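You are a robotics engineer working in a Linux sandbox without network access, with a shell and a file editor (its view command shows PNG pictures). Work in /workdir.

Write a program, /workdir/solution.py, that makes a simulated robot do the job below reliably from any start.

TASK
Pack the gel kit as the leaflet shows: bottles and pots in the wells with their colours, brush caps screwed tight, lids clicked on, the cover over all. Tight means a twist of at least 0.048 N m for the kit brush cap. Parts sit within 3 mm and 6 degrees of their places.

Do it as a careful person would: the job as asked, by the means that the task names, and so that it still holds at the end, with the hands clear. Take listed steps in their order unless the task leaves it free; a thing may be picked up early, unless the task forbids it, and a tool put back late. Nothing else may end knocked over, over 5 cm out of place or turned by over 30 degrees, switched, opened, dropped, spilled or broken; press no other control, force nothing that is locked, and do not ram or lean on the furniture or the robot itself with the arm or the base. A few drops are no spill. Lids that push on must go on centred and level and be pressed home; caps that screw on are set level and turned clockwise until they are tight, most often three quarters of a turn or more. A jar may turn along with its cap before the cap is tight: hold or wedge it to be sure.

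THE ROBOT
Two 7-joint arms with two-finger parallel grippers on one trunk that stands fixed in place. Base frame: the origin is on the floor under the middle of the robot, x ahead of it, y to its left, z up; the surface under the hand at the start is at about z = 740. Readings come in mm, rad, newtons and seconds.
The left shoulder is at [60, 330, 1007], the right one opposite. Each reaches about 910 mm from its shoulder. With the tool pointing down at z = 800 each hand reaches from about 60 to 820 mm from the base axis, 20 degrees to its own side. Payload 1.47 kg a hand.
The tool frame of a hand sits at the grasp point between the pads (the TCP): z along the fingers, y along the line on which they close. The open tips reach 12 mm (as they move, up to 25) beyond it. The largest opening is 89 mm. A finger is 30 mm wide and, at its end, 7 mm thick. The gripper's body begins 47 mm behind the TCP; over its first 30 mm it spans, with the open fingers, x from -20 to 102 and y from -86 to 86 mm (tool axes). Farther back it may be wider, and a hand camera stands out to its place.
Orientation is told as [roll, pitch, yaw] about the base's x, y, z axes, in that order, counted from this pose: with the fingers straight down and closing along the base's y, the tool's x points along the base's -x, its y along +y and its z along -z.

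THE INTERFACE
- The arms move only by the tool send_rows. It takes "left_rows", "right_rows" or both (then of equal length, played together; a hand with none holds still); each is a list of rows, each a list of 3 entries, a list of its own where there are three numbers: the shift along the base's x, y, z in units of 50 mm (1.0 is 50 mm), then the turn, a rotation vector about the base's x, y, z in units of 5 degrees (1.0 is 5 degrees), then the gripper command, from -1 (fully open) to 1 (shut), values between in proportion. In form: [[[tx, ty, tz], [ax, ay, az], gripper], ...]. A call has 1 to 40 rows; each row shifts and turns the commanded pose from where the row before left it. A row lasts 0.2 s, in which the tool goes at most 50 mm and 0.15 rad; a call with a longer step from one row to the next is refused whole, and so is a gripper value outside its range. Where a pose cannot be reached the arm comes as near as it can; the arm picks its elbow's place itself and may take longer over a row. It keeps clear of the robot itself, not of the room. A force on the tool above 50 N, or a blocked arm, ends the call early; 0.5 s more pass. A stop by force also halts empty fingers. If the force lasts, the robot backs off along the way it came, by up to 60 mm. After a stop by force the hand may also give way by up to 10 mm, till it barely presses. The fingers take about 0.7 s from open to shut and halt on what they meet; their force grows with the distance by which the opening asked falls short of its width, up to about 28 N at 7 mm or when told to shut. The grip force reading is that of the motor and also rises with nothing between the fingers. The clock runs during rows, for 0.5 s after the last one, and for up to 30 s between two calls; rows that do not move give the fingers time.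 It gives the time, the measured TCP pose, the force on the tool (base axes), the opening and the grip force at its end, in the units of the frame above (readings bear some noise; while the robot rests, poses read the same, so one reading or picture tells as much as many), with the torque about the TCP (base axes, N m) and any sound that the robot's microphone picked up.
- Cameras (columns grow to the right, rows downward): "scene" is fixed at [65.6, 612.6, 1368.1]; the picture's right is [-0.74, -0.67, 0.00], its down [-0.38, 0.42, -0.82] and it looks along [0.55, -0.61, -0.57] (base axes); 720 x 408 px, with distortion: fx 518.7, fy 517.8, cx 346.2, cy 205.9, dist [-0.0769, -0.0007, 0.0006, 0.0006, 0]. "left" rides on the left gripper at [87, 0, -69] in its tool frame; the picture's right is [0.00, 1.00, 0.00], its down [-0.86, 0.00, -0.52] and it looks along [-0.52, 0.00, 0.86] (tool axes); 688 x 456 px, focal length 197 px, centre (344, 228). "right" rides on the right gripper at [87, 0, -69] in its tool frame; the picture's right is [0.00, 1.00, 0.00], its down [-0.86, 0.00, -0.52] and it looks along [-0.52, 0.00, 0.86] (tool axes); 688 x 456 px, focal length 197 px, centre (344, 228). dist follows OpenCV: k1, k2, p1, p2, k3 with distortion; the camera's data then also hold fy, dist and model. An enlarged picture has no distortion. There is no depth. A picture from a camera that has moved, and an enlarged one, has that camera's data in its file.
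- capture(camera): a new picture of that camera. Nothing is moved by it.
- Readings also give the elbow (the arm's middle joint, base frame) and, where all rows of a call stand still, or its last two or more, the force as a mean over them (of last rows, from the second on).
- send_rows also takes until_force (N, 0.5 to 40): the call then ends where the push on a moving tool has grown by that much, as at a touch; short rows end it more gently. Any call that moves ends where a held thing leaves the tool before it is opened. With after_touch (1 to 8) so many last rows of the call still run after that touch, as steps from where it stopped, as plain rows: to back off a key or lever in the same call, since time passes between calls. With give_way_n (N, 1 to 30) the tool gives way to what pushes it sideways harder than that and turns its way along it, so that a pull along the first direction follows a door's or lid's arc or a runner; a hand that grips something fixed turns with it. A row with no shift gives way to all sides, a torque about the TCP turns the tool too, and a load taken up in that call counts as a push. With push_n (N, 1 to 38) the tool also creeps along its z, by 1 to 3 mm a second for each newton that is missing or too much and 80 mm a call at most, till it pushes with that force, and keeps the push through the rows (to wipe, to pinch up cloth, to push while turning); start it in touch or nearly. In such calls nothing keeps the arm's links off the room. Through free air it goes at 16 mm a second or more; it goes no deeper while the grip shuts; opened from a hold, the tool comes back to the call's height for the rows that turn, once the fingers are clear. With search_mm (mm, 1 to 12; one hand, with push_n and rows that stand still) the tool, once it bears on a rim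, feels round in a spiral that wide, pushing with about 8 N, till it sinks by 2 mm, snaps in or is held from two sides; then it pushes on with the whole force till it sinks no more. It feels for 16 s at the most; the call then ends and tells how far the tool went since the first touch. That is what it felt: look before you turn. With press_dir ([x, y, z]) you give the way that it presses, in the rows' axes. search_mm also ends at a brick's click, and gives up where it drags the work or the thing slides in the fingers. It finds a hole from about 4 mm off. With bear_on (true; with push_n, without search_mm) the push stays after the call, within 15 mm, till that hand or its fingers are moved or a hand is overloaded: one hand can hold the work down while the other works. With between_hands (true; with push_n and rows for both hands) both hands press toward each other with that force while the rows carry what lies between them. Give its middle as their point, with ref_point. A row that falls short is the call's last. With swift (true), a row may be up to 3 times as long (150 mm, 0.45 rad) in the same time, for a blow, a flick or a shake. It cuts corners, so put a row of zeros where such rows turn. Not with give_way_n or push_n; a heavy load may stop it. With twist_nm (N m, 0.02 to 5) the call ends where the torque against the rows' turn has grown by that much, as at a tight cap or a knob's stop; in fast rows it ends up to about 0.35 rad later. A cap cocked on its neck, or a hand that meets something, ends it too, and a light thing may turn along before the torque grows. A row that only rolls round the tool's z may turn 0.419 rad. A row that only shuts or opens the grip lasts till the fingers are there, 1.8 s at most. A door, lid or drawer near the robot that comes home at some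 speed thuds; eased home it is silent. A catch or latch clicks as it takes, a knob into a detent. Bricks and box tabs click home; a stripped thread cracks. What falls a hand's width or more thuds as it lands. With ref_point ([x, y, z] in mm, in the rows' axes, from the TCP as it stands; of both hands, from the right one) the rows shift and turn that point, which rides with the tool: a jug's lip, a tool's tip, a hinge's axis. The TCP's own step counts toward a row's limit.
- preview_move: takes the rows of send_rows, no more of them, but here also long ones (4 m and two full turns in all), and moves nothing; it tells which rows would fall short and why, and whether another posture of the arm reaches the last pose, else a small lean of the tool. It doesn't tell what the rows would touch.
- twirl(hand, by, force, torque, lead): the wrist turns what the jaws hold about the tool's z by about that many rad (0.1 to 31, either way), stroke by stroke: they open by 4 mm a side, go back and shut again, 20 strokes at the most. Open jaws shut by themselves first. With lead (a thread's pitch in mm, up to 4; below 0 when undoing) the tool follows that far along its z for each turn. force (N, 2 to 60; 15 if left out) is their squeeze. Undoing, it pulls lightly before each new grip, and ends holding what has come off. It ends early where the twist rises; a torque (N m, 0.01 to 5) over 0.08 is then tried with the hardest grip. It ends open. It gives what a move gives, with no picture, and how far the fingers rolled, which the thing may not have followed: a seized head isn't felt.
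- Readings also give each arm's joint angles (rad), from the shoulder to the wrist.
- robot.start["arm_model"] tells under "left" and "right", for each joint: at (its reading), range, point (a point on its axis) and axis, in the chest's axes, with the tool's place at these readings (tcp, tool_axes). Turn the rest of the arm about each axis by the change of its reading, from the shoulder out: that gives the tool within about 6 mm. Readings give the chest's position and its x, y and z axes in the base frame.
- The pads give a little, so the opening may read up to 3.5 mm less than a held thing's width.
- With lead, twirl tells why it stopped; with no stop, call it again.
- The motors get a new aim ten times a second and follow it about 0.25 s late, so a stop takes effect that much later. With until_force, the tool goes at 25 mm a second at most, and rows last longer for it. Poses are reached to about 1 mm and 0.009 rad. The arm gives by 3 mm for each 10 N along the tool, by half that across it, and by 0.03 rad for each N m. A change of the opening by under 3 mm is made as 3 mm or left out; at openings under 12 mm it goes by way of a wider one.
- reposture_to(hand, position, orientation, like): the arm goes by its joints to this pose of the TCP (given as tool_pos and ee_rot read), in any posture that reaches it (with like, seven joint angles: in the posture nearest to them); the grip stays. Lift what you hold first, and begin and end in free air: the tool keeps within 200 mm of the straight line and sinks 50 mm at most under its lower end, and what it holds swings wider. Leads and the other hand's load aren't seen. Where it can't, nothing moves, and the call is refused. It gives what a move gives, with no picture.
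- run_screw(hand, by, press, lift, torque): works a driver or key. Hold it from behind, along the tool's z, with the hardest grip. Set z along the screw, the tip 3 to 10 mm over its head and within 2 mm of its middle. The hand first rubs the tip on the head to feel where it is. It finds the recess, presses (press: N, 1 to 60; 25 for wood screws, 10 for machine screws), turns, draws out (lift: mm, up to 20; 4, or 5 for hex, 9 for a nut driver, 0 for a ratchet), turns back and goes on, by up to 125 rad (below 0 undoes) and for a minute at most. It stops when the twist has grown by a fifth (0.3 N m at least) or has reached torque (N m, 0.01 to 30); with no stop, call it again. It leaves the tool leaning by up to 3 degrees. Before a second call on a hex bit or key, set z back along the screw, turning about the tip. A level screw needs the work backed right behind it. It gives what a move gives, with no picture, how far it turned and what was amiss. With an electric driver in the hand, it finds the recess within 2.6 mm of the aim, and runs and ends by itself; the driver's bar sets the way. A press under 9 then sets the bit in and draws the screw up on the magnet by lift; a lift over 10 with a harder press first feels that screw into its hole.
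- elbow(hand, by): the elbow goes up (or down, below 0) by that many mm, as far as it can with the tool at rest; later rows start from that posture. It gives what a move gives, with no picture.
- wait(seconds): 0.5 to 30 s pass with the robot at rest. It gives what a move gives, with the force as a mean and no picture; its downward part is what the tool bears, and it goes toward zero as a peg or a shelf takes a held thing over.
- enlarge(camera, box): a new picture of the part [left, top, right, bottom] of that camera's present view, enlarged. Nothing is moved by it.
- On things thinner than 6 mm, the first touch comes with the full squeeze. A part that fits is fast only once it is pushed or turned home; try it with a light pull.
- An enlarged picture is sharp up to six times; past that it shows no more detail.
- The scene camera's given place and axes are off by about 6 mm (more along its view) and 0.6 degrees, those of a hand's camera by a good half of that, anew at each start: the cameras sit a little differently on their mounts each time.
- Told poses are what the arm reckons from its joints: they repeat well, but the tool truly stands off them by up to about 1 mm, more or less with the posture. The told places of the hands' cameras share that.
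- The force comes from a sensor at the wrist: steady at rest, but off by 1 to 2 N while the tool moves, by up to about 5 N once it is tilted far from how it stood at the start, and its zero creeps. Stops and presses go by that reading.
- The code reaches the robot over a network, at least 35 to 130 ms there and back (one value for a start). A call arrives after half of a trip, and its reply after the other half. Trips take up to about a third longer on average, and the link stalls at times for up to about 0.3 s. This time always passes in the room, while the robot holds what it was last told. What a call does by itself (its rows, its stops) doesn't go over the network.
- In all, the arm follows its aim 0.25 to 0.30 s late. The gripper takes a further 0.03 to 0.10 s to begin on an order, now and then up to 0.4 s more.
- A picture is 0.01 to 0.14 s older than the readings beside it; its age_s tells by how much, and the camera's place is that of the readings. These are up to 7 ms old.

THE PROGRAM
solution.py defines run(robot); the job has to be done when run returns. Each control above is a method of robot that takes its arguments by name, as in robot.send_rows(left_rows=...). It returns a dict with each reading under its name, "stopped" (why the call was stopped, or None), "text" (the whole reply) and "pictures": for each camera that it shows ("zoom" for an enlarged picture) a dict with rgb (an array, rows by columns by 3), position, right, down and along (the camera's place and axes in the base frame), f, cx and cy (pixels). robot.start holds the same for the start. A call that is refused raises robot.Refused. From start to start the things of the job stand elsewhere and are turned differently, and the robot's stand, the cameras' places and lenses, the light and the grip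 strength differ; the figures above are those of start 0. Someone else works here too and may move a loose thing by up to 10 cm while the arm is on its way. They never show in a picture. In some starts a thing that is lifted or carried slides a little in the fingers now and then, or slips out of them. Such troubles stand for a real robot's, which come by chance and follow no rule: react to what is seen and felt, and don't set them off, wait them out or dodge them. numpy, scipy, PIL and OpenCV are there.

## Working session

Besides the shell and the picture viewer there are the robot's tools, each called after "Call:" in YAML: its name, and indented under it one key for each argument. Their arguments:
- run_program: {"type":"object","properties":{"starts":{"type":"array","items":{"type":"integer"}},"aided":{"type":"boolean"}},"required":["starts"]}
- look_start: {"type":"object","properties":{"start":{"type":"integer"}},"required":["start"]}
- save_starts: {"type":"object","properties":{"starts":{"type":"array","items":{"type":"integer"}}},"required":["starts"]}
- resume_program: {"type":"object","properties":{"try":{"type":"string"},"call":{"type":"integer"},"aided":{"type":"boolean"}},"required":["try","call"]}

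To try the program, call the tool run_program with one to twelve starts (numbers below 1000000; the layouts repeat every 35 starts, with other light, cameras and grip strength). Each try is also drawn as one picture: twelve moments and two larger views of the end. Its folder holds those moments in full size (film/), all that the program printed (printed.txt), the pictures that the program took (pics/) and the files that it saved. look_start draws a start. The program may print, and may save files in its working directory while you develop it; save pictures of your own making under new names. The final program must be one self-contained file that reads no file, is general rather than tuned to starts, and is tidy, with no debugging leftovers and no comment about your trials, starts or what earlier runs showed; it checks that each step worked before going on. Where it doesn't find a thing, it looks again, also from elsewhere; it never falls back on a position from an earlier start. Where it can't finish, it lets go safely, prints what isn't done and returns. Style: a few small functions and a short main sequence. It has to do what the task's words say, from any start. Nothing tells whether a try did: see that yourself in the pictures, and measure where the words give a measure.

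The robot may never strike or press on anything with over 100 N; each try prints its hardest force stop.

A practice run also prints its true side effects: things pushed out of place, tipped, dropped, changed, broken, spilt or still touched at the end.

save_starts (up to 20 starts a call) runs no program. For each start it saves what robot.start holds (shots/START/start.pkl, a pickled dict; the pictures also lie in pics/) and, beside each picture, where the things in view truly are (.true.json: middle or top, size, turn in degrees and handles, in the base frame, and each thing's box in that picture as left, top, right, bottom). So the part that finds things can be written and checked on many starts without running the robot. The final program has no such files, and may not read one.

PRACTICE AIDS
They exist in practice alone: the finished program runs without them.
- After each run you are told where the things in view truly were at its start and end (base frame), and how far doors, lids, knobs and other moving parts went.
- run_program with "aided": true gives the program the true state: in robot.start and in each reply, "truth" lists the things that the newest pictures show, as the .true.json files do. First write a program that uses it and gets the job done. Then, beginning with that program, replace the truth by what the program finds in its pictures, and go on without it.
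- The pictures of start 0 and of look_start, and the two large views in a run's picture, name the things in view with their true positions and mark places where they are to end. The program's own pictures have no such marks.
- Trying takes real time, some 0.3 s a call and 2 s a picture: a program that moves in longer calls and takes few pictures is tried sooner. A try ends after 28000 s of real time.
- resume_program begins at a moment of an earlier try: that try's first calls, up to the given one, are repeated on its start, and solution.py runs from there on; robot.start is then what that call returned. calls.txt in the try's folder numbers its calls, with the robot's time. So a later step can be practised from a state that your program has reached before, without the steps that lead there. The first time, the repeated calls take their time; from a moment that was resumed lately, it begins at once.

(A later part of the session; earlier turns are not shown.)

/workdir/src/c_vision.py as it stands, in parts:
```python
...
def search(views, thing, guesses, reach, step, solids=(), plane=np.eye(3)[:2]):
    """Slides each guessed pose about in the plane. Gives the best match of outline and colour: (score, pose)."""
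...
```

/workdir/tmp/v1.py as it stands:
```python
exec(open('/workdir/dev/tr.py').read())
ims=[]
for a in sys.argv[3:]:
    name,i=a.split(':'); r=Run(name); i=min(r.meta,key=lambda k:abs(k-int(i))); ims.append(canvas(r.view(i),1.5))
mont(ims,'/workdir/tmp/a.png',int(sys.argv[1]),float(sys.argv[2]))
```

```bash
cd /workdir; cat dev/lg.sh; n=$(grep -n "==== cap on the purple" runs/029_start20/log.txt | head -1 | cut -d: -f1); sed -n "$n,$((n+75))p" runs/029_start20/log.txt | grep -v "^adjust" | cut -c1-210
```

```text
#!/bin/bash
# lg.sh RUN pattern nlines [occurrence]
f=$(ls -d /workdir/runs/$1)/log.txt; n=$(grep -n "$2" $f | sed -n ${4:-1}p | cut -d: -f1)
tail -n +$n $f | grep -v "^adjust \|^    \|^refind" | head -$3 | sed 's/ T ([^)]*)//; s/stopped in row//; s/ (left hand)//; s/ (right hand)//; s/| truth [a-z ]* err/| err/' | cut -c1-${W:-165}
deliver ==== cap on the purple bottle t451 call 275
plan_for white cap 10.0 right grasp (665.5 -205.1 772.0) (-0 -20 194) open 29 hold (-13.9 -0.0 29.9) -> cap on the purple bottle 0.2s
pick 
  #276 t456 l 21 (298.4 450.3 1021.2) (0.0 20.0 179.8) F (0.2 -0.4 -0.5) T (0.080 0.000 0.010) gap 28.8 q (-26 72 -4)
  #278 t460 r 20 (664.8 -205.8 827.1) (0.0 -20.0 -165.8) F (-0.1 -0.4 -0.2) T (0.050 0.000 -0.030) gap 88.8 q (-36 99 10)
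  #279 t462 r 1 (665.0 -206.1 827.4) (0.0 -19.9 -165.8) F (-0.2 -0.5 0.1) T (0.060 -0.030 -0.020) gap 28.8 q (-36 99 10)
  #280 view r (665.12 -205.90 827.33) (0.0 -20.0 194.2) bend 1.00 slack 13
refind cap 0.30 moved (1.08 0.73 0.00) (0.0 0.0 0.1) 0.1s
confirm white cap (644.1 -210.0 748.6) y14.1 t90.0 | truth kit brush cap err (2.4 0.1 -0.3) yaw -76.0 tilt 90
  #281 t463 r 1 (666.2 -204.4 827.4) (0.0 -19.9 -165.8) F (0.0 -0.5 0.2) T (0.070 0.000 -0.030) gap 28.8 q (-36 99 10)
  #282 t466 r 14 u (666.7 -204.2 772.6) (0.0 -19.9 -165.9) F (-0.3 -0.6 0.3) T (0.070 -0.050 -0.020) gap 28.8 q (-36 93 11)
  #283 t467 r 1 (666.7 -204.2 772.6) (0.0 -19.9 -165.9) F (0.0 -0.3 0.2) T (0.030 0.000 -0.010) gap 16.8 q (-36 93 11)
  #284 t468 r 2 (666.1 -204.6 827.3) (0.0 -20.0 -165.9) F (0.0 -0.6 0.2) T (0.080 -0.010 -0.040) gap 16.8 q (-37 100 11)
put 
  #286 t473 r 20 (659.6 56.7 858.8) (-0.1 69.8 -120.0) F (-0.4 -2.0 1.2) T (-0.060 0.070 0.100) gap 16.8 q (-65 -36 16)
  #287 view r (660.11 57.74 859.35) (-0.2 69.6 240.1) bend 0.51 slack 171
check_hold (-13.96 -0.18 29.83) at (671.4 77.9 835.9) y60.2 t0.2 | truth kit brush cap err (0.3 -0.1 2.4) yaw -106.0 tilt 1
check_tray (631.4 101.0 739.4) y0.1 t0.0
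  #288 t474 r 1 (659.3 55.4 846.5) (-0.8 70.2 -120.6) F (-0.5 -2.0 0.7) T (-0.010 0.040 0.110) gap 16.8 q (-64 -37 14)
  #289 view r (660.03 56.66 847.04) (-0.8 70.1 239.5) bend 0.51 slack 169
check_hold (-13.92 -0.34 29.88) at (671.2 77.2 823.8) y60.2 t0.4 | truth kit brush cap err (0.2 0.1 2.3) yaw -106.0 tilt 0
check_tray (631.5 101.3 739.3) y0.1 t0.0
  #290 t475 r 1 (659.6 55.6 846.7) (1.4 69.8 -119.1) F (-0.7 -1.7 0.8) T (-0.020 0.050 0.050) gap 16.8 q (-61 -37 13)
insert 
  #291 t481 r 40 u (659.4 56.3 817.2) (1.2 69.8 -119.2) F (-0.5 -2.1 1.2) T (-0.040 0.070 0.120) gap 16.8 q (-60 -38 10) stopped in row 27 (right hand): touch
  #292 t482 r 1 (659.7 55.7 817.0) (1.2 69.9 -119.1) F (-1.1 -1.7 1.9) T (-0.030 0.060 0.100) gap 16.8 q (-60 -38 10)
  #293 t483 r 1 (659.5 56.8 816.7) (1.3 69.8 -119.1) F (-0.5 -1.9 0.9) T (-0.040 0.050 0.090) gap 16.8 q (-60 -38 10)
  #294 t484 r 1 (659.4 55.7 815.6) (1.2 69.8 -119.2) F (-0.6 -1.8 0.8) T (-0.010 0.040 0.090) gap 16.8 q (-60 -39 10)
  #295 t485 r 1 (659.5 55.7 815.6) (1.2 69.8 -119.2) F (-0.8 -1.8 0.9) T (-0.030 0.040 0.070) gap 16.8 q (-60 -39 10)
  #296 t485 r 1 (659.6 55.9 814.5) (1.2 69.8 -119.2) F (-0.9 -2.0 1.1) T (-0.030 0.050 0.080) gap 16.8 q (-60 -39 10)
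  #297 t486 r 1 (659.5 55.8 813.3) (1.2 69.8 -119.2) F (-0.7 -1.7 0.9) T (-0.040 0.050 0.070) gap 16.8 q (-60 -39 10)
  #298 t487 r 1 (659.2 56.1 811.9) (1.1 69.8 -119.3) F (-1.2 -1.5 0.3) T (-0.040 0.080 0.060) gap 16.8 q (-60 -39 10)
  #299 t488 r 11 u (659.2 56.1 811.7) (1.1 69.8 -119.3) F (-1.4 -1.9 0.9) T (-0.050 0.080 0.080) gap 16.8 q (-60 -39 10) stopped in row 3 (right hand): touch
  #300 t489 r 1 (659.2 56.0 811.6) (1.2 69.9 -119.2) F (-1.2 -2.2 2.2) T (0.000 0.080 0.090) gap 16.8 q (-60 -39 9)
  #301 t490 r 1 (659.1 56.0 811.5) (1.1 70.0 -119.3) F (-1.0 -2.2 3.2) T (0.040 0.050 0.080) gap 16.8 q (-60 -39 9)
  #302 t490 r 1 (659.1 55.9 811.5) (1.1 70.1 -119.3) F (-1.1 -2.5 4.9) T (0.030 0.090 0.100) gap 16.8 q (-60 -39 9)
sink gap 2.8 calls 12
  #303 t492 r 3 (659.1 54.3 843.4) (1.2 69.8 -119.2) F (-0.5 -1.9 0.4) T (-0.020 0.040 0.090) gap 16.8 q (-61 -37 12)
  #304 t497 r 38 u (659.2 54.9 822.7) (1.3 69.7 -119.1) F (-0.7 -1.6 1.0) T (-0.050 0.080 0.080) gap 16.8 q (-61 -38 10) stopped in row 20 (right hand): touch
  #305 t498 r 1 (659.2 55.1 821.3) (1.2 69.7 -119.1) F (-0.8 -1.6 0.6) T (-0.020 0.060 0.070) gap 16.8 q (-61 -38 10)
  #306 t498 r 1 (659.2 55.1 821.5) (1.2 69.7 -119.1) F (-0.8 -1.7 0.5) T (-0.030 0.060 0.070) gap 16.8 q (-61 -38 10)
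  #307 t499 r 1 (659.1 55.1 820.5) (1.2 69.7 -119.1) F (-1.0 -1.9 0.6) T (-0.030 0.050 0.060) gap 16.8 q (-61 -38 10)
  #308 t500 r 1 (659.0 55.2 819.2) (1.2 69.7 -119.1) F (-0.5 -1.8 0.5) T (-0.030 0.070 0.110) gap 16.8 q (-61 -38 10)
  #309 t501 r 1 (659.0 55.2 818.2) (1.2 69.7 -119.1) F (-0.5 -2.1 0.7) T (-0.040 0.080 0.110) gap 16.8 q (-61 -38 10)
  #310 t502 r 1 (659.0 55.2 818.3) (1.2 69.7 -119.1) F (-0.7 -2.1 0.6) T (-0.030 0.060 0.100) gap 16.8 q (-61 -38 10)
  #311 t502 r 1 (659.2 55.3 817.0) (1.2 69.7 -119.1) F (-0.7 -1.9 0.5) T (-0.030 0.060 0.080) gap 16.8 q (-61 -38 10)
  #312 t505 r 16 u (659.0 55.1 811.7) (1.2 69.8 -119.1) F (-0.8 -1.8 1.7) T (-0.010 0.050 0.060) gap 16.8 q (-60 -38 10) stopped in row 8 (right hand): touch
  #313 t505 r 1 (659.0 55.1 811.6) (1.2 69.9 -119.1) F (-1.0 -2.0 2.9) T (0.010 0.050 0.070) gap 16.8 q (-60 -39 10)
  #314 t506 r 1 (659.0 55.2 811.6) (1.5 69.8 -118.8) F (-0.5 -1.3 4.5) T (0.110 0.050 0.080) gap 16.8 q (-60 -39 9)
sink gap 2.9 calls 11
  #315 t507 r 3 (660.4 55.8 845.2) (1.6 69.4 -118.8) F (-0.6 -2.3 0.5) T (-0.010 0.050 0.110) gap 16.8 q (-62 -36 13)
  #316 t512 r 39 u (659.3 55.7 822.4) (1.6 69.3 -118.8) F (-0.9 -2.1 0.5) T (-0.020 0.070 0.090) gap 16.8 q (-61 -37 10) stopped in row 21 (right hand): touch
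  #317 t513 r 1 (659.4 56.3 821.7) (1.2 69.3 -119.0) F (-2.7 -2.3 1.3) T (-0.030 0.150 0.110) gap 16.8 q (-61 -37 11)
  #318 t514 r 1 (659.3 56.0 821.5) (1.4 69.3 -118.9) F (-1.8 -2.2 0.9) T (-0.030 0.100 0.090) gap 16.8 q (-61 -37 10)
  #319 t514 r 1 (659.0 55.7 820.3) (1.5 69.4 -118.8) F (-1.0 -2.0 0.7) T (-0.040 0.090 0.090) gap 16.8 q (-61 -37 10)
  #320 t515 r 1 (659.1 55.8 819.1) (1.6 69.4 -118.8) F (-1.1 -2.2 0.8) T (-0.050 0.080 0.080) gap 16.8 q (-61 -37 10)
  #321 t516 r 1 (659.1 55.8 819.2) (1.6 69.4 -118.7) F (-0.9 -2.0 0.7) T (-0.060 0.080 0.080) gap 16.8 q (-61 -37 10)
  #322 t517 r 1 (659.3 55.8 818.0) (1.6 69.4 -118.7) F (-0.7 -2.2 0.9) T (-0.070 0.090 0.110) gap 16.8 q (-61 -37 10)
  #323 t518 r 1 (658.1 55.9 817.0) (1.6 69.4 -118.8) F (-0.7 -2.1 0.7) T (-0.030 0.060 0.090) gap 16.8 q (-60 -38 10)
  #324 t520 r 16 u (658.9 56.2 811.9) (1.7 69.4 -118.7) F (-0.2 -2.2 1.6) T (-0.010 0.030 0.080) gap 16.8 q (-60 -38 9) stopped in row 8 (right hand): touch
  #325 t520 r 1 (658.9 56.1 811.8) (1.6 69.5 -118.7) F (-0.6 -2.2 2.9) T (-0.010 0.060 0.080) gap 16.8 q (-60 -38 9)
  #326 t521 r 1 (658.9 56.1 811.8) (1.5 69.6 -118.8) F (-0.5 -2.3 3.7) T (0.020 0.060 0.110) gap 16.8 q (-60 -38 9)
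  #327 t522 r 1 (658.9 56.1 811.7) (1.5 69.6 -118.8) F (-1.0 -2.6 4.8) T (0.040 0.070 0.090) gap 16.8 q (-60 -38 9)
sink gap 3.0 calls 12
  #328 t523 r 3 (660.3 56.0 844.2) (1.1 69.8 -119.7) F (-0.6 -2.0 0.8) T (-0.070 0.070 0.090) gap 16.8 q (-60 -37 11)
  #329 t528 r 38 u (660.6 55.1 825.5) (1.3 69.9 -119.5) F (-0.5 -1.8 1.7) T (0.030 0.010 0.080) gap 16.8 q (-59 -38 10) stopped in row 19 (right hand): touch
  #330 t528 r 1 (660.6 55.0 825.5) (1.4 70.0 -119.4) F (-1.0 -2.2 3.0) T (0.010 0.040 0.090) gap 16.8 q (-59 -38 10)
  #331 t529 r 1 (660.5 54.9 825.3) (1.4 70.1 -119.3) F (-1.5 -2.6 4.6) T (0.060 -0.010 0.080) gap 16.8 q (-59 -38 9)
  #332 t530 r 1 (660.9 55.1 825.5) (0.9 69.9 -119.9) F (-0.9 -2.2 5.3) T (0.050 -0.020 0.080) gap 16.8 q (-60 -38 10)
sink gap 16.8 calls 4
```

```bash
cd /workdir; grep -n "sink gap\|^deliver\|^!! \|set_down\|^confirm\|SLID" runs/029_start20/log.txt | sed -n 1,75p | cut -c1-150 | awk '{printf "%s | ", $0; if (NR%2==0) print ""}' | sed 's/sink gap/sg/g; s/ calls [0-9]*//g'; echo; python - <<'E'
import glob,re
for f in sorted(glob.glob('/workdir/runs/02[2-9]*/log.txt')):
    cur=None; out=[]; err=None
    for l in open(f):
        if l.startswith('plan_for'): cur=l.split('->')[1].strip()[:3]; 
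        if l.startswith('check_hold'):
            m=re.search(r'err \(([^)]*)\)',l); err=m and m.group(1).split()[2]
        if l.startswith('insert') and cur=='cap': out.append([err])
        if l.startswith('set_down'): cur=None
        if l.startswith('sink gap') and cur=='cap': out[-1].append(l.split()[2])
    if out: print(f.split('/')[-2],' '.join('[e%s: %s]'%(o[0],','.join(o[1:5])) for o in out[:6]))
E
```

```text
75:deliver ==== red bottle t88 call 67 | 80:confirm red bottle (434.5 321.5 740.0) y51.7 t0.0 | truth red kit bottle err (0.5 0.5 0.0) yaw 52.0 tilt 0 | 
89:confirm red bottle (433.6 321.1 740.0) y139.8 t0.0 | truth red kit bottle err (-0.4 0.1 0.0) yaw 52.0 tilt 0 | 115:sg 0.4 | 
120:confirm red bottle (671.1 173.8 752.0) y3.0 t0.0 | truth red kit bottle err (1.1 1.8 0.0) yaw -88.0 tilt 0 | 122:deliver ==== pink bottle t150 call 92 | 
127:confirm pink bottle (573.8 434.7 740.0) y81.0 t0.0 | truth pink kit bottle err (-0.2 0.7 0.0) yaw -97.0 tilt 0 | 132:confirm pink bottle (573.9 434.9 740.0) y82.2 t0.0 | truth pink kit bottle err (-0.1 0.9 0.0) yaw -97.0 tilt 0 | 
141:confirm pink bottle (573.5 435.0 740.0) y-5.0 t0.0 | truth pink kit bottle err (-0.5 1.0 0.0) yaw -97.0 tilt 0 | 168:sg 0.8 | 
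173:confirm pink bottle (670.6 125.1 752.0) y2.9 t0.0 | truth pink kit bottle err (0.6 1.1 0.0) yaw -90.0 tilt 0 | 175:deliver ==== purple bottle t186 call 121 | 
180:confirm purple bottle (589.4 491.5 740.0) y40.8 t0.0 | truth purple kit bottle err (0.4 1.5 0.0) yaw -49.0 tilt 0 | 185:confirm purple bottle (589.2 491.7 740.0) y40.9 t0.0 | truth purple kit bottle err (0.2 1.7 0.0) yaw -49.0 tilt 0 | 
194:confirm purple bottle (588.8 491.1 740.0) y43.1 t0.0 | truth purple kit bottle err (-0.2 1.1 0.0) yaw -49.0 tilt 0 | 220:sg 0.4 | 
225:confirm purple bottle (671.3 77.3 752.0) y2.7 t0.0 | truth purple kit bottle err (0.3 1.3 0.0) yaw -90.0 tilt 0 | 227:deliver ==== teal bottle t221 call 149 | 
232:confirm teal bottle (516.1 288.1 740.0) y81.0 t0.0 | truth teal kit bottle err (0.1 1.1 0.0) yaw 171.0 tilt 0 | 237:confirm teal bottle (516.4 288.4 740.0) y81.5 t0.0 | truth teal kit bottle err (0.4 1.4 0.0) yaw 171.0 tilt 0 | 
246:confirm teal bottle (516.1 288.0 740.0) y-97.9 t0.0 | truth teal kit bottle err (0.1 1.0 0.0) yaw 171.0 tilt 0 | 272:sg 1.1 | 
277:confirm teal bottle (670.4 28.9 752.0) y2.9 t0.0 | truth teal kit bottle err (0.4 0.9 0.0) yaw -90.0 tilt 0 | 279:deliver ==== cap on the red bottle t257 call 177 | 
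286:confirm white cap (531.2 -24.9 748.6) y162.6 t90.0 | truth kit brush cap err (0.9 0.3 -0.3) yaw -107.0 tilt 90 | 318:sg 1.1 | 
352:deliver ==== cap on the pink bottle t353 call 226 | 359:confirm white cap (573.3 -119.7 748.6) y-139.0 t90.0 | truth kit brush cap err (2.0 0.3 -0.3) yaw -49.0 tilt 90 | 
385:sg 0.1 | 420:deliver ==== cap on the purple bottle t451 call 275 | 
428:confirm white cap (644.1 -210.0 748.6) y14.1 t90.0 | truth kit brush cap err (2.4 0.1 -0.3) yaw -76.0 tilt 90 | 462:sg 2.8 | 
475:sg 2.9 | 489:sg 3.0 | 
495:sg 16.8 | 501:sg 2.8 | 
515:sg 3.0 | 522:sg 16.6 | 
536:sg 3.1 | 551:sg 2.9 | 
557:sg 2.9 | 562:sg 16.9 | 
568:sg 16.9 | 574:sg 17.0 | 
580:sg 16.8 | 594:sg 2.9 | 
600:sg 16.6 | 606:sg 16.9 | 
612:sg 16.7 | 619:sg 16.7 | 
625:sg 17.0 | 631:sg 16.8 | 
633:!! insert: the part does not go in | 634:!! put: the part does not go in | 
635:set_down  | 658:sg 2.4 | 
663:confirm white cap (419.5 -177.7 748.6) y-6.0 t90.0 | truth kit brush cap err (-3.0 0.9 -4.3) yaw 85.0 tilt 90 | 664:deliver ==== cap on the purple bottle t719 call 473 | 
671:confirm white cap (418.4 -177.5 748.6) y-5.3 t90.0 | truth kit brush cap err (-4.1 1.1 -4.3) yaw 85.0 tilt 90 | 704:sg 11.0 | 
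711:sg 10.8 | 718:sg 10.9 | 
723:sg 10.8 | 728:sg 10.8 | 
734:sg 10.9 | 740:sg 10.9 | 
746:sg 10.8 | 753:sg 10.7 | 
759:sg 10.8 | 766:sg 10.9 | 
772:sg 10.8 | 778:sg 11.1 | 
784:sg 10.7 | 790:sg 11.0 | 
796:sg 10.8 | 
022_start11 [e1.5: 1.2] [e-0.5: 0.9] [e0.9: 2.2] [e-1.4: 0.1]
022_start3 [e-1.1: 5.7,5.8,-0.1] [e0.8: 1.2] [e1.5: 0.1] [e1.2: 0.7]
023_start4 [e-0.4: 0.0] [e0.0: -0.5] [e-0.2: -0.3] [e0.6: 0.1]
023_start5 [e0.7: 0.3] [e0.9: 0.5]
023_start6 [e0.4: -0.4] [e2.4: 1.9] [e0.1: -1.2]
029_start18 [e0.9: 0.1] [e0.3: -1.0] [e1.8: -0.7] [e0.1: -1.3]
029_start19 [e0.0: -1.4] [e1.9: 0.6] [e0.6: 0.7] [e0.1: -0.7]
029_start20 [e0.5: 1.1] [e-0.1: 0.1] [e2.3: 2.8,2.9,3.0,16.8] [e-3.4: 11.0,10.8,10.9,10.8] [e-3.6: 11.1,11.2,11.2,11.1] [e-3.9: 10.5,10.3,10.5,10.6]
029_start21 [e0.7: 0.4] [e0.1: 0.3] [e0.1: 1.0] [e3.3: 2.3]
029_start22 [e-1.6: 5.1,5.2,-1.3] [e-1.0: -1.0] [e-0.8: -1.0] [e0.1: 6.0,5.9,0.0]
029_start23 [e1.4: 2.1] [e0.3: 0.0] [e2.9: 1.1] [e-0.6: -0.2]
```

```bash
cd /workdir; grep -n "sink gap\|^deliver\|^!! \|set_down\|^fasten\|SLID\|stopped in row.*force\|^survey missing\|heard" runs/029_start23/log.txt | grep -v "touch" | sed -n 1,90p | cut -c1-130 | sed 's/sink gap/sg/g; s/ calls [0-9]*//g; s/deliver ==== //; s/ ([^)]*) ([^)]*) F/ F/; s/ T (.*q ([^)]*)//' | tr '\n' '|' | fold -w 220
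```

```text
75:red bottle t88 call 67|120:sg 2.1|126:fasten red bottle True|127:pink bottle t148 call 95|180:sg 1.2|186:fasten pink bottle True|187:purple bottle t185 call 126|225:sg -0.1|231:purple bottle t249 call 154|264:sg 2.3|2
70:fasten purple bottle True|271:teal bottle t280 call 175|317:sg 1.0|323:fasten teal bottle True|324:cap on the red bottle t316 call 204|358:sg 2.1|391:fasten white cap True|392:cap on the pink bottle t415 call 253|435:
sg 0.0|471:fasten white cap True|472:cap on the purple bottle t538 call 309|495:sg 0.3|501:cap on the purple bottle t572 call 327|535:sg 1.1|576:fasten white cap True|577:cap on the teal bottle t674 call 384|603:sg 3.1|6
09:cap on the teal bottle t719 call 405|643:sg -0.2|685:fasten white cap True|686:gold pot t826 call 463|720:sg 0.6|726:fasten gold pot True|727:silver pot t856 call 485|762:sg 1.6|768:fasten silver pot True|769:blue pot
 t894 call 508|811:sg -0.1|817:fasten blue pot True|818:lid on the gold pot t931 call 533|861:sg 0.5|874:fasten black lid False|875:lid on the gold pot t982 call 571|886:!! pick: the fingers did not close on the part|887
:set_down |888:!! deliver: the fingers did not close on the part|948:survey missing []|958:lid on the gold pot t1072 call 633|1000:sg 11.1|1009:sg 10.8|1371:sg -inf|1374:sg -inf|1423:sg 16.3|1602:sg -inf|2324:sg -inf|233
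1:sg -7.8|2340:!! check_tray: the tray is not where it was seen|2341:!! press: the tray is not where it was seen|2342:!! fasten: the tray is not where it was seen|2377:survey missing []|2398:fasten black lid False|2399:l
id on the gold pot t2368 call 2038|2410:!! pick: the fingers did not close on the part|2411:set_down |2412:!! deliver: the fingers did not close on the part|2450:survey missing []|2460:lid on the gold pot t2442 call 2092
|2495:sg 11.9|2609:sg 11.3|2670:  #2286 t2628 r 1 F (0.8 2.1 -0.5) stops |2691:sg -inf|2741:sg 11.1|3071:sg -inf|3361:sg -1.3|3371:!! check_tray: the tray is not where it was seen|3372:!! press: the tray is not where it 
was seen|3373:!! fasten: the tray is not where it was seen|3418:survey missing []|3447:  #3054 t3344 l 1 F (-1.5 -0.3 24.7) heard: s|3449:fasten black lid True|3450:lid on the silver pot t3346 call 3055|3458:!! pick: the
re is no room for the fingers|3459:set_down |3460:!! deliver: there is no room for the fingers|3500:survey missing []|3509:lid on the silver pot t3432 call 3108|3533:sg -0.3|3537:!! put: the lid was turned over and has t
o be found again|3538:set_down |3539:!! deliver: the lid was turned over and has to be found again|
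```

```bash
cd /workdir; sed -n 818,1015p runs/029_start23/log.txt | grep -v "^adjust\|^refind" | sed 's/ T ([^)]*)//; s/stopped in row//; s/ (left hand)//; s/ (right hand)//; s/| truth [a-z ]* err/| err/' | cut -c1-175 | grep -v "^  #5[89][0-9] \|^  #6[012][0-9] " | head -130
```

```text
deliver ==== lid on the gold pot t931 call 533
plan_for black lid 3.9 left grasp (738.5 187.9 767.8) (0 -0 120) open 46 hold (0.0 -0.0 27.8) -> lid on the gold pot 1.7s
pick 
  #534 t939 r 26 (298.1 -449.7 1020.3) (0.1 20.1 -179.9) F (0.6 1.4 0.4) gap 40.3 q (-7 66 -22)
  #536 t944 l 23 (739.8 188.3 826.1) (0.2 -0.1 120.2) F (0.2 0.2 0.1) gap 40.3 q (36 74 -62)
  #537 t945 l 1 (739.7 188.3 825.7) (0.2 -0.1 120.2) F (0.4 0.5 0.2) gap 46.5 q (36 74 -62)
  #538 view l (738.33 189.65 823.25) (0.1 -0.1 120.2) bend 0.92 slack 28
confirm black lid (739.2 187.4 740.0) y0.8 t0.0 | err (1.2 -0.6 0.5) yaw -173.0 tilt 0
  #539 t946 l 1 (740.4 186.1 825.9) (0.0 0.4 120.6) F (0.4 0.5 0.3) gap 46.5 q (36 74 -62)
  #540 t950 l 14 u (740.6 186.6 770.7) (0.1 0.3 120.6) F (0.4 0.5 0.5) gap 46.5 q (40 69 -63)
  #541 t951 l 1 (740.6 186.4 771.3) (-0.4 0.2 120.7) F (0.2 0.6 0.8) gap 33.9 q (40 68 -63)
  #542 t952 l 2 (740.7 186.5 826.4) (-0.3 0.2 120.7) F (0.2 0.3 0.0) gap 33.9 q (37 74 -62)
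put 
  #544 t956 l 13 (676.5 121.9 830.4) (0.0 -0.1 -179.8) F (0.6 0.5 -0.1) gap 33.9 q (44 70 -3)
  #545 view l (674.33 121.63 827.70) (0.1 -0.0 180.3) bend 0.86 slack 72
check_hold (0.35 -0.67 28.13) at (674.7 122.3 799.6) y60.3 t0.3 | err (0.6 0.3 0.1) yaw -114.0 tilt 1
check_tray (679.9 50.6 739.7) y-0.6 t0.0
  #546 t957 l 1 (676.4 122.3 820.5) (0.1 -0.1 179.7) F (0.4 0.3 0.2) gap 33.9 q (44 69 -3)
  #547 view l (673.92 121.81 817.71) (0.1 -0.1 179.7) bend 0.84 slack 74
check_hold (0.39 -0.78 28.16) at (674.3 122.6 789.5) y59.7 t0.5 | err (0.2 0.6 0.0) yaw -114.0 tilt 0
check_tray (679.7 50.7 739.7) y-0.9 t0.0
  #548 t958 l 1 (677.3 122.2 820.0) (0.1 -0.9 179.0) F (0.2 0.3 -0.1) gap 33.9 q (44 70 -4)
insert 
  #549 t961 l 20 u (677.3 122.3 810.3) (0.1 -0.9 179.0) F (0.3 0.1 0.3) gap 33.9 q (44 69 -4)  11: touch
  #550 t961 l 1 (677.5 122.4 810.5) (0.1 -0.9 179.0) F (-0.2 0.4 2.2) gap 33.9 q (44 69 -4)
  #551 t962 l 1 (677.4 122.1 808.9) (0.1 -0.9 179.0) F (0.2 0.6 0.3) gap 33.9 q (44 69 -4)
  #552 t963 l 1 (677.5 122.3 807.8) (0.1 -0.9 179.0) F (0.3 0.3 0.0) gap 33.9 q (44 69 -4)
  #553 t964 l 1 (677.5 122.3 807.8) (0.1 -0.9 179.0) F (0.4 0.5 0.3) gap 33.9 q (44 69 -4)
  #554 t965 l 1 (677.7 122.3 807.6) (0.2 -0.8 179.0) F (0.4 0.5 2.0) gap 33.9 q (44 69 -4)
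  #555 t966 l 1 (677.9 122.3 807.5) (0.2 -0.8 179.0) F (0.2 0.4 3.6) gap 33.9 q (44 69 -4)
  #556 t966 l 1 (678.0 122.3 807.5) (0.2 -0.8 179.0) F (0.3 0.5 3.6) gap 33.9 q (44 69 -4)
  #557 t967 l 9 u (678.0 122.5 807.8) (0.2 -0.9 179.0) F (0.4 0.4 1.5) gap 33.9 q (44 69 -4)  2: touch
  #558 t968 l 1 (677.6 123.0 807.7) (0.2 -0.8 179.0) F (0.8 0.2 2.2) gap 33.9 q (44 69 -4)
  #559 t969 l 1 (677.9 123.0 807.6) (0.2 -0.8 179.0) F (0.3 0.3 3.9) gap 33.9 q (44 69 -4)
  #560 t970 l 1 (678.0 123.0 807.6) (0.2 -0.8 179.0) F (0.3 0.5 3.8) gap 33.9 q (44 69 -4)
  #561 t971 l 1 (678.1 122.7 807.5) (0.1 -0.7 179.0) F (0.4 0.8 5.2) gap 33.9 q (44 69 -4)
sink gap 0.5 calls 13
  #562 t972 l 1 (677.9 122.8 807.5) (0.1 -0.9 179.0) F (0.3 0.5 0.0) gap 43.7 q (44 69 -4)
  #563 t973 l 2 (677.5 122.7 859.7) (0.2 -0.8 179.0) F (0.7 0.0 0.1) gap 43.7 q (41 74 -2)
press 
  #565 t975 l 5 (676.8 121.7 860.4) (-0.1 -0.1 161.2) F (0.1 0.2 0.2) gap 43.7 q (39 72 -19)
  #566 t976 l 1 (676.6 122.2 860.4) (-0.1 -0.2 161.3) F (0.3 0.6 0.1) gap 13.7 q (39 72 -19)
  #567 view l (674.59 122.26 857.99) (-0.1 -0.2 161.3) bend 0.89 slack 67
check_tray (680.0 50.3 739.6) y-0.9 t0.0
  #568 t977 l 1 (677.3 123.1 859.4) (-0.1 -0.2 161.3) F (0.1 0.5 0.4) gap 13.7 q (39 72 -19)
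  #569 t979 l 9 u (677.6 122.8 825.2) (-0.1 -0.2 161.3) F (0.3 0.3 0.2) gap 13.7 q (40 68 -20)
  #570 t981 l 7 u (678.0 122.5 813.4) (-0.1 -0.1 161.3) F (-0.1 0.5 2.7) gap 13.7 q (40 67 -20)
  #571 t982 l 2 (675.8 122.9 863.4) (0.1 0.1 161.3) F (0.2 0.6 -0.3) gap 13.7 q (39 72 -20)
fasten black lid False
deliver ==== lid on the gold pot t982 call 571
plan_for black lid 3.1 left grasp (669.6 128.0 810.1) (0 -10 134) open 46 hold (12.9 0.0 27.7) -> lid on the gold pot 1.7s
pick 
  #573 t986 l 7 (672.1 127.6 868.0) (0.0 -10.1 134.0) F (0.3 0.2 0.4) gap 13.7 q (29 85 -40)
  #574 t987 l 1 (672.1 127.8 867.8) (-0.1 -10.1 134.0) F (0.3 0.0 0.2) gap 46.5 q (29 85 -40)
  #575 view l (669.80 128.57 865.45) (-0.1 -10.1 134.1) bend 0.98 slack 32
confirm black lid (675.8 119.7 780.5) y58.3 t0.0 | err (1.8 -3.2 4.0) yaw -115.0 tilt 0
  #576 t988 l 1 (672.6 124.2 868.0) (-0.1 -9.6 133.5) F (0.4 0.2 0.2) gap 46.5 q (30 85 -40)
  #577 t992 l 14 u (672.7 124.5 812.3) (0.0 -9.7 133.5) F (0.3 -0.1 0.1) gap 46.5 q (32 79 -41)
  #578 t993 l 1 (673.1 124.5 814.8) (-0.1 -9.5 133.5) F (0.9 0.2 2.4) gap 25.5 q (32 79 -41)
!! pick: the fingers did not close on the part
set_down 
!! deliver: the fingers did not close on the part
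  #579 t994 l 1 (672.7 124.4 812.9) (-0.1 -10.0 133.5) F (0.3 0.1 0.4) gap 33.6 q (32 79 -41)
survey 
sweep 
inspect [624, 627] black lid from (382.4 306.0 740.0) y0.2 t0.0: 0.04 (391.3 322.9 743.5) y52.2 t19.8 | no truth near
  #630 view l (661.41 246.11 912.08) (0.3 0.0 161.5) bend 0.90 slack 96
  #632 t1072 l 9 (664.6 54.5 914.5) (-0.3 0.1 161.1) F (0.6 0.6 -0.1) gap 88.8 q (30 78 -8)
  #633 view l (662.53 54.45 911.60) (-0.3 0.1 161.2) bend 0.95 slack 43
inspect [630, 633] black lid from (674.1 122.4 776.5) y0.2 t0.0: 0.22 (672.5 121.9 787.5) y-179.4 t180.0 | err (-1.5 -1.0 -0.0) yaw -118.0 tilt 0
survey missing []
    0.77 black lid (509.8 -269.9 740.0) y-0.5 t0.0 | no truth near
    0.74 black lid (923.0 -258.6 740.0) y0.0 t0.0 | no truth near
    0.62 wood rest (765.5 -220.5 740.0) y90.1 t0.0 | no truth near
    0.38 peach block (582.7 -88.0 767.3) y62.6 t0.0 | err (-0.3 -1.0 -0.7) yaw -117.0 tilt 0
    0.48 gold cover (638.9 449.8 740.0) y97.7 t0.0 | err (0.9 0.8 0.0) yaw 99.0 tilt 0
    0.28 rose board (506.7 112.2 757.0) y1.7 t90.0 | err (-0.3 1.2 0.0) yaw -88.0 tilt 0
    0.33 wood rack (507.8 58.9 740.0) y91.4 t0.0 | no truth near
    0.25 rose board (509.4 9.9 757.0) y1.1 t90.0 | err (-1.6 1.9 0.0) yaw -88.0 tilt 0
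    0.22 black lid (672.5 121.9 787.5) y-179.4 t180.0 | err (-1.5 -1.0 -0.0) yaw -118.0 tilt 0
deliver ==== lid on the gold pot t1072 call 633
plan_for black lid 7.2 right grasp (512.0 -272.1 771.5) (-0 20 134) open 46 hold (-13.7 0.0 28.5) -> lid on the gold pot 1.2s
pick 
  #634 t1080 l 22 (302.5 450.6 1022.5) (0.1 20.1 -180.0) F (0.4 0.2 0.1) gap 88.8 q (-40 82 11)
  #636 t1083 r 15 (510.4 -271.2 826.3) (0.1 19.9 134.7) F (1.1 0.9 -0.3) gap 88.5 q (-48 34 96)
  #637 t1084 r 1 (510.1 -271.5 826.3) (0.0 19.9 134.7) F (0.6 1.7 0.2) gap 45.9 q (-48 34 96)
  #638 view r (511.24 -272.08 826.76) (0.0 19.9 134.8) bend 0.48 slack 312
confirm black lid (509.2 -270.0 740.0) y2.6 t0.0 | no truth near
  #639 t1085 r 1 (510.8 -272.5 826.5) (0.1 19.9 137.3) F (0.6 1.5 0.2) gap 45.9 q (-48 32 93)
  #640 t1089 r 14 u (510.2 -272.1 770.9) (0.1 19.8 137.2) F (0.4 1.3 0.1) gap 45.9 q (-67 33 108)
  #641 t1090 r 1 (510.4 -272.1 772.1) (0.0 19.9 137.2) F (0.6 1.5 3.1) gap 33.9 q (-67 33 108)
  #642 t1092 r 2 (510.0 -272.2 826.3) (0.4 20.0 137.4) F (0.5 1.7 0.0) gap 33.9 q (-48 33 93)
put 
  #644 t1097 r 21 (677.3 125.0 831.3) (-0.1 20.4 -149.7) F (0.3 1.8 0.1) gap 33.9 q (-59 55 30)
  #645 view r (678.61 124.71 831.46) (-0.1 20.4 210.4) bend 0.67 slack 37
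check_hold (-13.68 0.12 28.56) at (676.2 123.2 799.9) y75.4 t0.5 | err (2.1 0.2 23.4) yaw -118.0 tilt 0
check_tray (681.8 50.9 739.5) y0.3 t0.0
  #646 t1098 r 1 (676.2 124.2 821.1) (0.1 19.9 -149.6) F (0.3 1.6 -0.1) gap 33.9 q (-59 54 30)
  #647 view r (677.40 123.82 821.16) (0.1 19.9 210.4) bend 0.66 slack 37
check_hold (-13.60 0.07 28.65) at (674.8 122.2 789.6) y75.4 t0.1 | err (0.7 -0.8 13.1) yaw -118.0 tilt 0
check_tray (681.6 50.9 739.5) y0.2 t0.0
  #648 t1099 r 1 (676.8 124.7 819.6) (0.0 19.8 -149.7) F (0.6 1.6 0.0) gap 33.9 q (-59 54 30)
  #649 view r (678.06 124.56 819.97) (0.1 19.9 210.4) bend 0.66 slack 36
check_hold (-13.58 0.09 28.67) at (675.5 122.9 788.4) y75.4 t0.1 | err (1.4 -0.1 11.9) yaw -118.0 tilt 0
check_tray (681.5 51.2 739.5) y0.2 t0.0
  #650 t1100 r 1 (676.2 125.5 820.9) (-0.5 19.7 -150.4) F (0.5 1.8 -0.2) gap 33.9 q (-60 55 31)
insert 
  #651 t1101 r 20 u (676.4 125.3 819.2) (-0.5 19.7 -150.3) F (0.5 1.8 0.5) gap 33.9 q (-60 55 31)  4: touch
  #652 t1102 r 1 (676.5 125.4 819.1) (-0.5 19.8 -150.3) F (0.5 1.8 1.8) gap 33.9 q (-60 55 31)
  #653 t1102 r 1 (676.5 125.4 819.0) (-0.4 19.8 -150.3) F (0.2 1.6 3.1) gap 33.9 q (-60 55 31)
  #654 t1103 r 1 (676.6 125.4 819.0) (-0.4 19.8 -150.3) F (0.4 1.9 3.1) gap 33.9 q (-60 55 31)
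  #655 t1104 r 1 (676.8 125.6 819.0) (-0.4 19.8 -150.3) F (0.1 1.6 4.0) gap 33.9 q (-60 55 31)
sink gap 11.1 calls 5
  #656 t1105 r 2 (674.8 124.8 818.9) (-0.2 19.5 -150.3) F (1.4 2.1 2.5) gap 33.9 q (-60 55 31)
  #657 t1106 r 18 u (674.9 124.9 818.9) (-0.3 19.4 -150.3) F (0.9 2.0 1.3) gap 33.9 q (-59 55 31)  3: touch
  #658 t1107 r 1 (674.9 124.9 818.9) (-0.3 19.4 -150.3) F (0.6 1.9 2.4) gap 33.9 q (-59 55 31)
  #659 t1108 r 1 (674.5 124.6 818.8) (-0.3 19.6 -150.3) F (1.7 2.7 3.3) gap 33.9 q (-60 55 31)
  #660 t1109 r 1 (674.6 124.7 818.8) (-0.3 19.5 -150.3) F (0.7 1.9 3.5) gap 33.9 q (-59 55 31)
  #661 t1110 r 1 (674.8 124.8 818.8) (-0.3 19.5 -150.3) F (0.3 1.5 4.6) gap 33.9 q (-59 55 31)
  #662 t1110 r 1 (674.4 124.8 818.7) (-0.2 19.7 -150.3) F (1.6 2.0 5.4) gap 33.9 q (-60 55 31)
  #663 t1111 r 1 (674.7 125.0 818.7) (-0.3 19.5 -150.3) F (0.0 1.1 6.8) gap 33.9 q (-59 55 31)
sink gap 10.8 calls 7
  #664 t1112 r 2 (676.3 125.7 819.0) (-0.3 19.6 -150.3) F (-1.2 0.8 5.1) gap 33.9 q (-59 55 30)
  #665 t1113 r 18 u (676.2 125.7 819.1) (-0.3 19.6 -150.3) F (0.5 2.0 1.3) gap 33.9 q (-59 55 30)  4: touch
  #666 t1114 r 1 (677.1 126.3 818.9) (-0.2 19.6 -150.3) F (0.2 1.1 2.2) gap 33.9 q (-59 55 30)
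  #667 t1115 r 1 (677.1 126.3 818.9) (-0.3 19.7 -150.3) F (0.0 1.2 3.4) gap 33.9 q (-59 55 30)
  #668 t1116 r 1 (677.1 126.3 818.9) (-0.3 19.7 -150.3) F (-0.1 1.4 3.3) gap 33.9 q (-59 55 30)
  #669 t1117 r 1 (677.8 126.9 818.9) (-0.3 19.6 -150.3) F (-1.2 0.8 4.9) gap 33.9 q (-59 55 30)
```

```bash
cd /workdir; grep -n "^inspect\|^plan_for\|^!! deliver\|^fasten" runs/029_start23/log.txt | sed -n '36,120p' | sed 's/| truth [a-z ]* err/| err/; s/black lid //; s/ from ([^)]*) y[-0-9.]* t[0-9.]*//; s/ open.*->/ ->/' | cut -c1-140; cat tmp/i1.py
```

```text
2449:inspect [2089, 2092]: 0.21 (711.1 138.2 787.5) y171.0 t180.0 | err (-0.9 -0.7 -0.0) yaw -90.0 tilt 0
2461:plan_for 12.0 right grasp (915.6 -262.9 770.4) (0 50 210) -> lid on the gold pot 0.7s
3412:inspect [3027, 3030]: 0.38 (592.4 107.4 751.0) y-179.5 t180.0 | no truth near
3417:inspect [3033, 3036]: 0.36 (588.3 172.2 751.0) y-178.5 t180.0 | no truth near
3449:fasten True
3451:plan_for 21.6 left grasp (585.0 120.0 768.3) (0 60 121) -> spot (518.4 273.9 757.0) y-90.0 t90.0 13.0s
3460:!! deliver: there is no room for the fingers
3499:inspect [3105, 3108]: 0.40 (592.7 107.4 751.0) y175.7 t180.0 | no truth near
3510:plan_for 21.6 left grasp (577.7 182.3 768.3) (0 60 136) -> spot (518.4 273.9 757.0) y-90.0 t90.0 14.0s
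3539:!! deliver: the lid was turned over and has to be found again
3576:inspect [3171, 3174]: 0.26 (517.8 296.3 740.0) y-1.9 t0.0 | no truth near
3587:plan_for 3.9 left grasp (517.8 296.3 767.8) (0 -0 178) -> lid on the silver pot 0.9s
3633:fasten False
3635:plan_for 5.0 left grasp (693.4 89.0 808.3) (0 -0 129) -> lid on the silver pot 0.8s
3647:!! deliver: the fingers did not close on the part
3684:inspect [3254, 3257]: 0.21 (693.7 87.4 776.5) y-3.6 t0.0 | err (1.7 -1.5 15.0) yaw 135.0 tilt 0
3695:plan_for 5.1 left grasp (693.7 87.4 804.3) (-0 -0 131) -> lid on the silver pot 0.8s
3704:!! deliver: there is no room for the fingers
3756:inspect [3305, 3308]: 0.19 (693.8 87.4 776.5) y-3.8 t0.0 | err (1.8 -1.5 15.0) yaw 135.0 tilt 0
3767:plan_for 6.2 left grasp (696.4 85.7 808.0) (0 20 146) -> lid on the silver pot 1.1s
3827:fasten False
3829:plan_for 5.0 left grasp (693.4 88.7 808.3) (0 -0 129) -> lid on the silver pot 1.1s
3841:!! deliver: the fingers did not close on the part
3878:inspect [3392, 3395]: 0.20 (693.9 88.0 776.5) y-4.6 t0.0 | err (1.9 -2.0 15.0) yaw 139.0 tilt 0
3889:plan_for 6.1 left grasp (696.5 86.2 808.0) (0 20 145) -> lid on the silver pot 1.0s
3947:fasten True
3949:plan_for 22.4 right grasp (587.9 93.6 768.3) (0 60 251) -> spot (515.6 -173.7 757.0) y-60.0 t90.0 13.6s
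3979:!! deliver: the lid was turned over and has to be found again
4018:inspect [3502, 3505]: 0.43 (522.2 -188.7 751.0) y-179.4 t180.0 | no truth near
4028:plan_for 21.3 right grasp (515.0 -201.4 768.3) (0 60 241) -> spot (515.6 -173.7 757.0) y-60.0 t90.0 10.6s
4057:!! deliver: the lid was turned over and has to be found again
4093:inspect [3567, 3570]: 0.42 (504.7 -153.9 740.0) y0.4 t0.0 | no truth near
4103:plan_for 5.7 left grasp (504.7 -153.9 767.8) (-0 -0 135) -> lid on the blue pot 0.6s
4150:fasten False
4152:plan_for 5.1 left grasp (695.3 36.5 810.1) (0 10 144) -> lid on the blue pot 0.6s
4164:!! deliver: the fingers did not close on the part
4201:inspect [3651, 3654]: 0.24 (687.6 41.5 787.5) y172.9 t180.0 | err (-0.4 -0.5 15.0) yaw -101.0 tilt 0
4211:plan_for 20.6 left grasp (676.0 32.5 804.8) (0 60 218) -> spot (518.4 273.9 757.0) y-90.0 t90.0 10.1s
4239:!! deliver: the lid was turned over and has to be found again
4276:inspect [3716, 3719]: 0.41 (519.7 292.6 751.0) y179.8 t180.0 | no truth near
4286:plan_for 21.4 left grasp (512.4 305.3 768.3) (0 60 120) -> spot (518.4 273.9 757.0) y-90.0 t90.0 9.7s
4314:!! deliver: the lid was turned over and has to be found again
4351:inspect [3781, 3784]: 0.29 (522.3 300.2 751.0) y177.2 t180.0 | no truth near
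4361:plan_for 21.3 left grasp (512.5 311.0 768.3) (-0 60 132) -> spot (518.4 273.9 757.0) y-90.0 t90.0 10.4s
4389:!! deliver: the lid was turned over and has to be found again
4426:inspect [3846, 3849]: 0.38 (521.0 290.2 751.0) y179.3 t180.0 | no truth near
4436:plan_for 21.3 left grasp (510.5 280.0 768.3) (0 60 224) -> spot (518.4 273.9 757.0) y-90.0 t90.0 10.8s
4464:!! deliver: the lid was turned over and has to be found again
4501:inspect [3911, 3914]: 0.29 (512.6 304.3 751.0) y-177.5 t180.0 | no truth near
4511:plan_for 21.3 left grasp (504.7 316.7 768.3) (-0 60 123) -> spot (518.4 273.9 757.0) y-90.0 t90.0 10.6s
4539:!! deliver: the lid was turned over and has to be found again
4577:inspect [3977, 3980]: 0.39 (523.1 293.1 751.0) y177.9 t180.0 | no truth near
4587:plan_for 21.3 left grasp (513.2 303.8 768.3) (0 60 133) -> spot (518.4 273.9 757.0) y-90.0 t90.0 9.9s
4616:!! deliver: the lid was turned over and has to be found again
4653:inspect [4043, 4046]: 0.30 (521.9 293.7 740.0) y-1.8 t0.0 | no truth near
4663:plan_for 4.5 left grasp (521.9 293.7 767.8) (0 -0 178) -> lid on the blue pot 0.5s
4722:fasten False
4724:plan_for 5.0 left grasp (695.2 36.9 810.1) (0 10 144) -> lid on the blue pot 0.6s
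4736:!! deliver: the fingers did not close on the part
4788:inspect [4134, 4137]: 0.18 (688.9 39.9 776.5) y-3.6 t0.0 | err (0.9 -2.0 15.0) yaw -102.0 tilt 0
4798:plan_for 5.4 left grasp (691.5 38.2 808.0) (0 20 146) -> lid on the blue pot 0.7s
4846:fasten False
4848:plan_for 5.1 left grasp (695.1 36.8 810.1) (0 10 144) -> lid on the blue pot 0.6s
4859:!! deliver: the fingers met something
4911:inspect [4218, 4221]: 0.19 (687.0 42.1 785.1) y-32.5 t178.8 | err (-1.9 0.0 12.6) yaw -101.0 tilt 0
4921:plan_for 21.2 left grasp (673.3 35.2 802.9) (2 60 209) -> spot (518.4 273.9 757.0) y-90.0 t90.0 10.0s
4949:!! deliver: the lid was turned over and has to be found again
4986:inspect [4283, 4286]: 0.39 (517.4 299.9 751.0) y176.3 t180.0 | no truth near
4996:plan_for 21.3 left grasp (507.8 310.8 768.3) (0 60 131) -> spot (518.4 273.9 757.0) y-90.0 t90.0 10.4s
5024:!! deliver: the lid was turned over and has to be found again
5061:inspect [4348, 4351]: 0.30 (522.7 298.7 751.0) y-179.0 t180.0 | no truth near
5071:plan_for 21.3 left grasp (515.2 311.3 768.3) (-0 60 121) -> spot (518.4 273.9 757.0) y-90.0 t90.0 9.6s
5100:!! deliver: the lid was turned over and has to be found again
# offline inspect: i1.py RUN:firstview ...
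exec(open('/workdir/dev/sv.py').read())
ims=[]
for a in sys.argv[1:]:
    name,i=a.split(':'); r=Run(name); e=[e for e in r.events if e.get('inspect') and e['views'][0]==int(i)][0]
    b=Bench(R()); th=r.things(e['views'][0]); b.tray.pose,b.leaflet.pose=th[0].pose,th[1].pose; b.parts=th[2:]
    views=[r.view(j) for j in e['views']]; truth=[t for j in e['views'] for t in r.meta[j]['truth'] or []]
    t0=time.time(); m,t=best_sighting(b,views,Thing(NK[e['kind']],e['colour'],e['guess']))
    tr=min(truth,key=lambda x:norm(centre(t)-x['centre']))
    tb=max([x for x,_ in tumbled(b,views,t)],default=0)
    print(a,e['kind'],'was %.2f now %.2f tumble %.2f'%(e['score'],m,tb),'tilt %.0f'%np.degrees(np.arccos(t.pose[2,2].clip(-1,1))),'| truth',tr['name'],centre(t)-tr['centre'],tr['tilt'],'%.0fs'%(time.time()-t0),[round(hollowness(v,t),2) for v in views] if t.kind is LID else '',flush=True)
    for v in views: im=canvas(v); draw(im,v,t.kind,t.pose); ims.append(im)
mont(ims,'/workdir/tmp/a.png',6,0.4)
```

```bash
cd /workdir; sed -n 4300,4313p runs/029_start23/log.txt | grep -v "^adjust" | cut -c1-170; sed -n 4376,4388p runs/029_start23/log.txt | grep "#" | tail -4 | cut -c1-170; python tmp/v1.py 4 0.55 029_start23:630 029_start23:633 029_start23:3651 029_start23:3654 029_start23:3716 029_start23:3719 029_start23:3781 029_start23:3784 029_start23:4043 029_start23:4046 029_start23:3171 029_start23:3174
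```

```text
check_hold (-7.94 -0.80 21.05) at (517.8 270.0 776.2) y-90.0 t90.0 | no truth near
  #3731 t4344 l 1 (520.2 295.5 779.9) (0.1 -29.9 -90.0) F (0.5 -0.8 0.6) T (0.150 -0.010 -0.030) gap 33.9 q (41 45 51) stops so far: 1, the hardest at 50 N
insert 
  #3732 t4347 l 15 u (519.9 295.0 772.5) (0.1 -29.9 -90.0) F (0.4 -0.4 0.8) T (0.090 -0.010 -0.030) gap 33.9 q (41 43 51) stops so far: 1, the hardest at 50 N stopped in 
  #3733 t4348 l 1 (519.9 295.0 772.4) (0.1 -30.0 -90.1) F (0.0 -0.8 3.0) T (0.060 0.000 -0.030) gap 33.9 q (42 44 50) stops so far: 1, the hardest at 50 N
  #3734 t4349 l 1 (519.9 295.0 772.4) (0.1 -30.1 -90.2) F (-0.7 -0.6 4.9) T (0.010 0.020 -0.050) gap 33.9 q (42 44 50) stops so far: 1, the hardest at 50 N
sink gap -0.5 calls 3
  #3735 t4351 l 10 (519.6 314.8 769.6) (0.1 -30.0 -90.1) F (0.4 -2.6 3.8) T (0.070 -0.010 -0.020) gap 33.6 q (41 45 48) stops so far: 1, the hardest at 50 N
  #3736 t4352 l 1 (519.5 315.3 768.8) (-0.3 -29.6 -89.9) F (0.5 -0.6 1.3) T (0.130 -0.020 -0.020) gap 43.1 q (40 45 49) stops so far: 1, the hardest at 50 N
  #3737 t4353 l 2 (519.8 315.2 824.1) (-0.2 -29.6 -89.9) F (0.7 -0.4 0.5) T (0.090 0.030 -0.040) gap 43.1 q (37 52 54) stops so far: 1, the hardest at 50 N
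!! put: the lid was turned over and has to be found again
set_down 
  #3799 t4449 l 1 (519.5 295.1 772.7) (0.0 -30.1 -90.2) F (-0.9 -0.1 5.6) T (-0.020 0.050 -0.070) gap 33.3 q (30 39 57) stops so far: 1, the hardest at 50 N
  #3800 t4452 l 10 (519.5 313.9 769.7) (-0.1 -30.2 -90.2) F (-0.3 -2.0 3.0) T (-0.010 -0.010 -0.040) gap 33.3 q (30 41 56) stops so far: 1, the hardest at 50 N
  #3801 t4453 l 1 (519.2 314.7 769.1) (-0.1 -30.2 -89.7) F (0.6 -0.4 0.7) T (0.110 0.010 -0.020) gap 43.7 q (30 40 56) stops so far: 1, the hardest at 50 N
  #3802 t4454 l 2 (518.7 314.3 824.0) (-0.1 -30.1 -89.6) F (-0.2 -0.5 0.8) T (0.120 -0.080 0.020) gap 43.7 q (31 48 58) stops so far: 1, the hardest at 50 N
```

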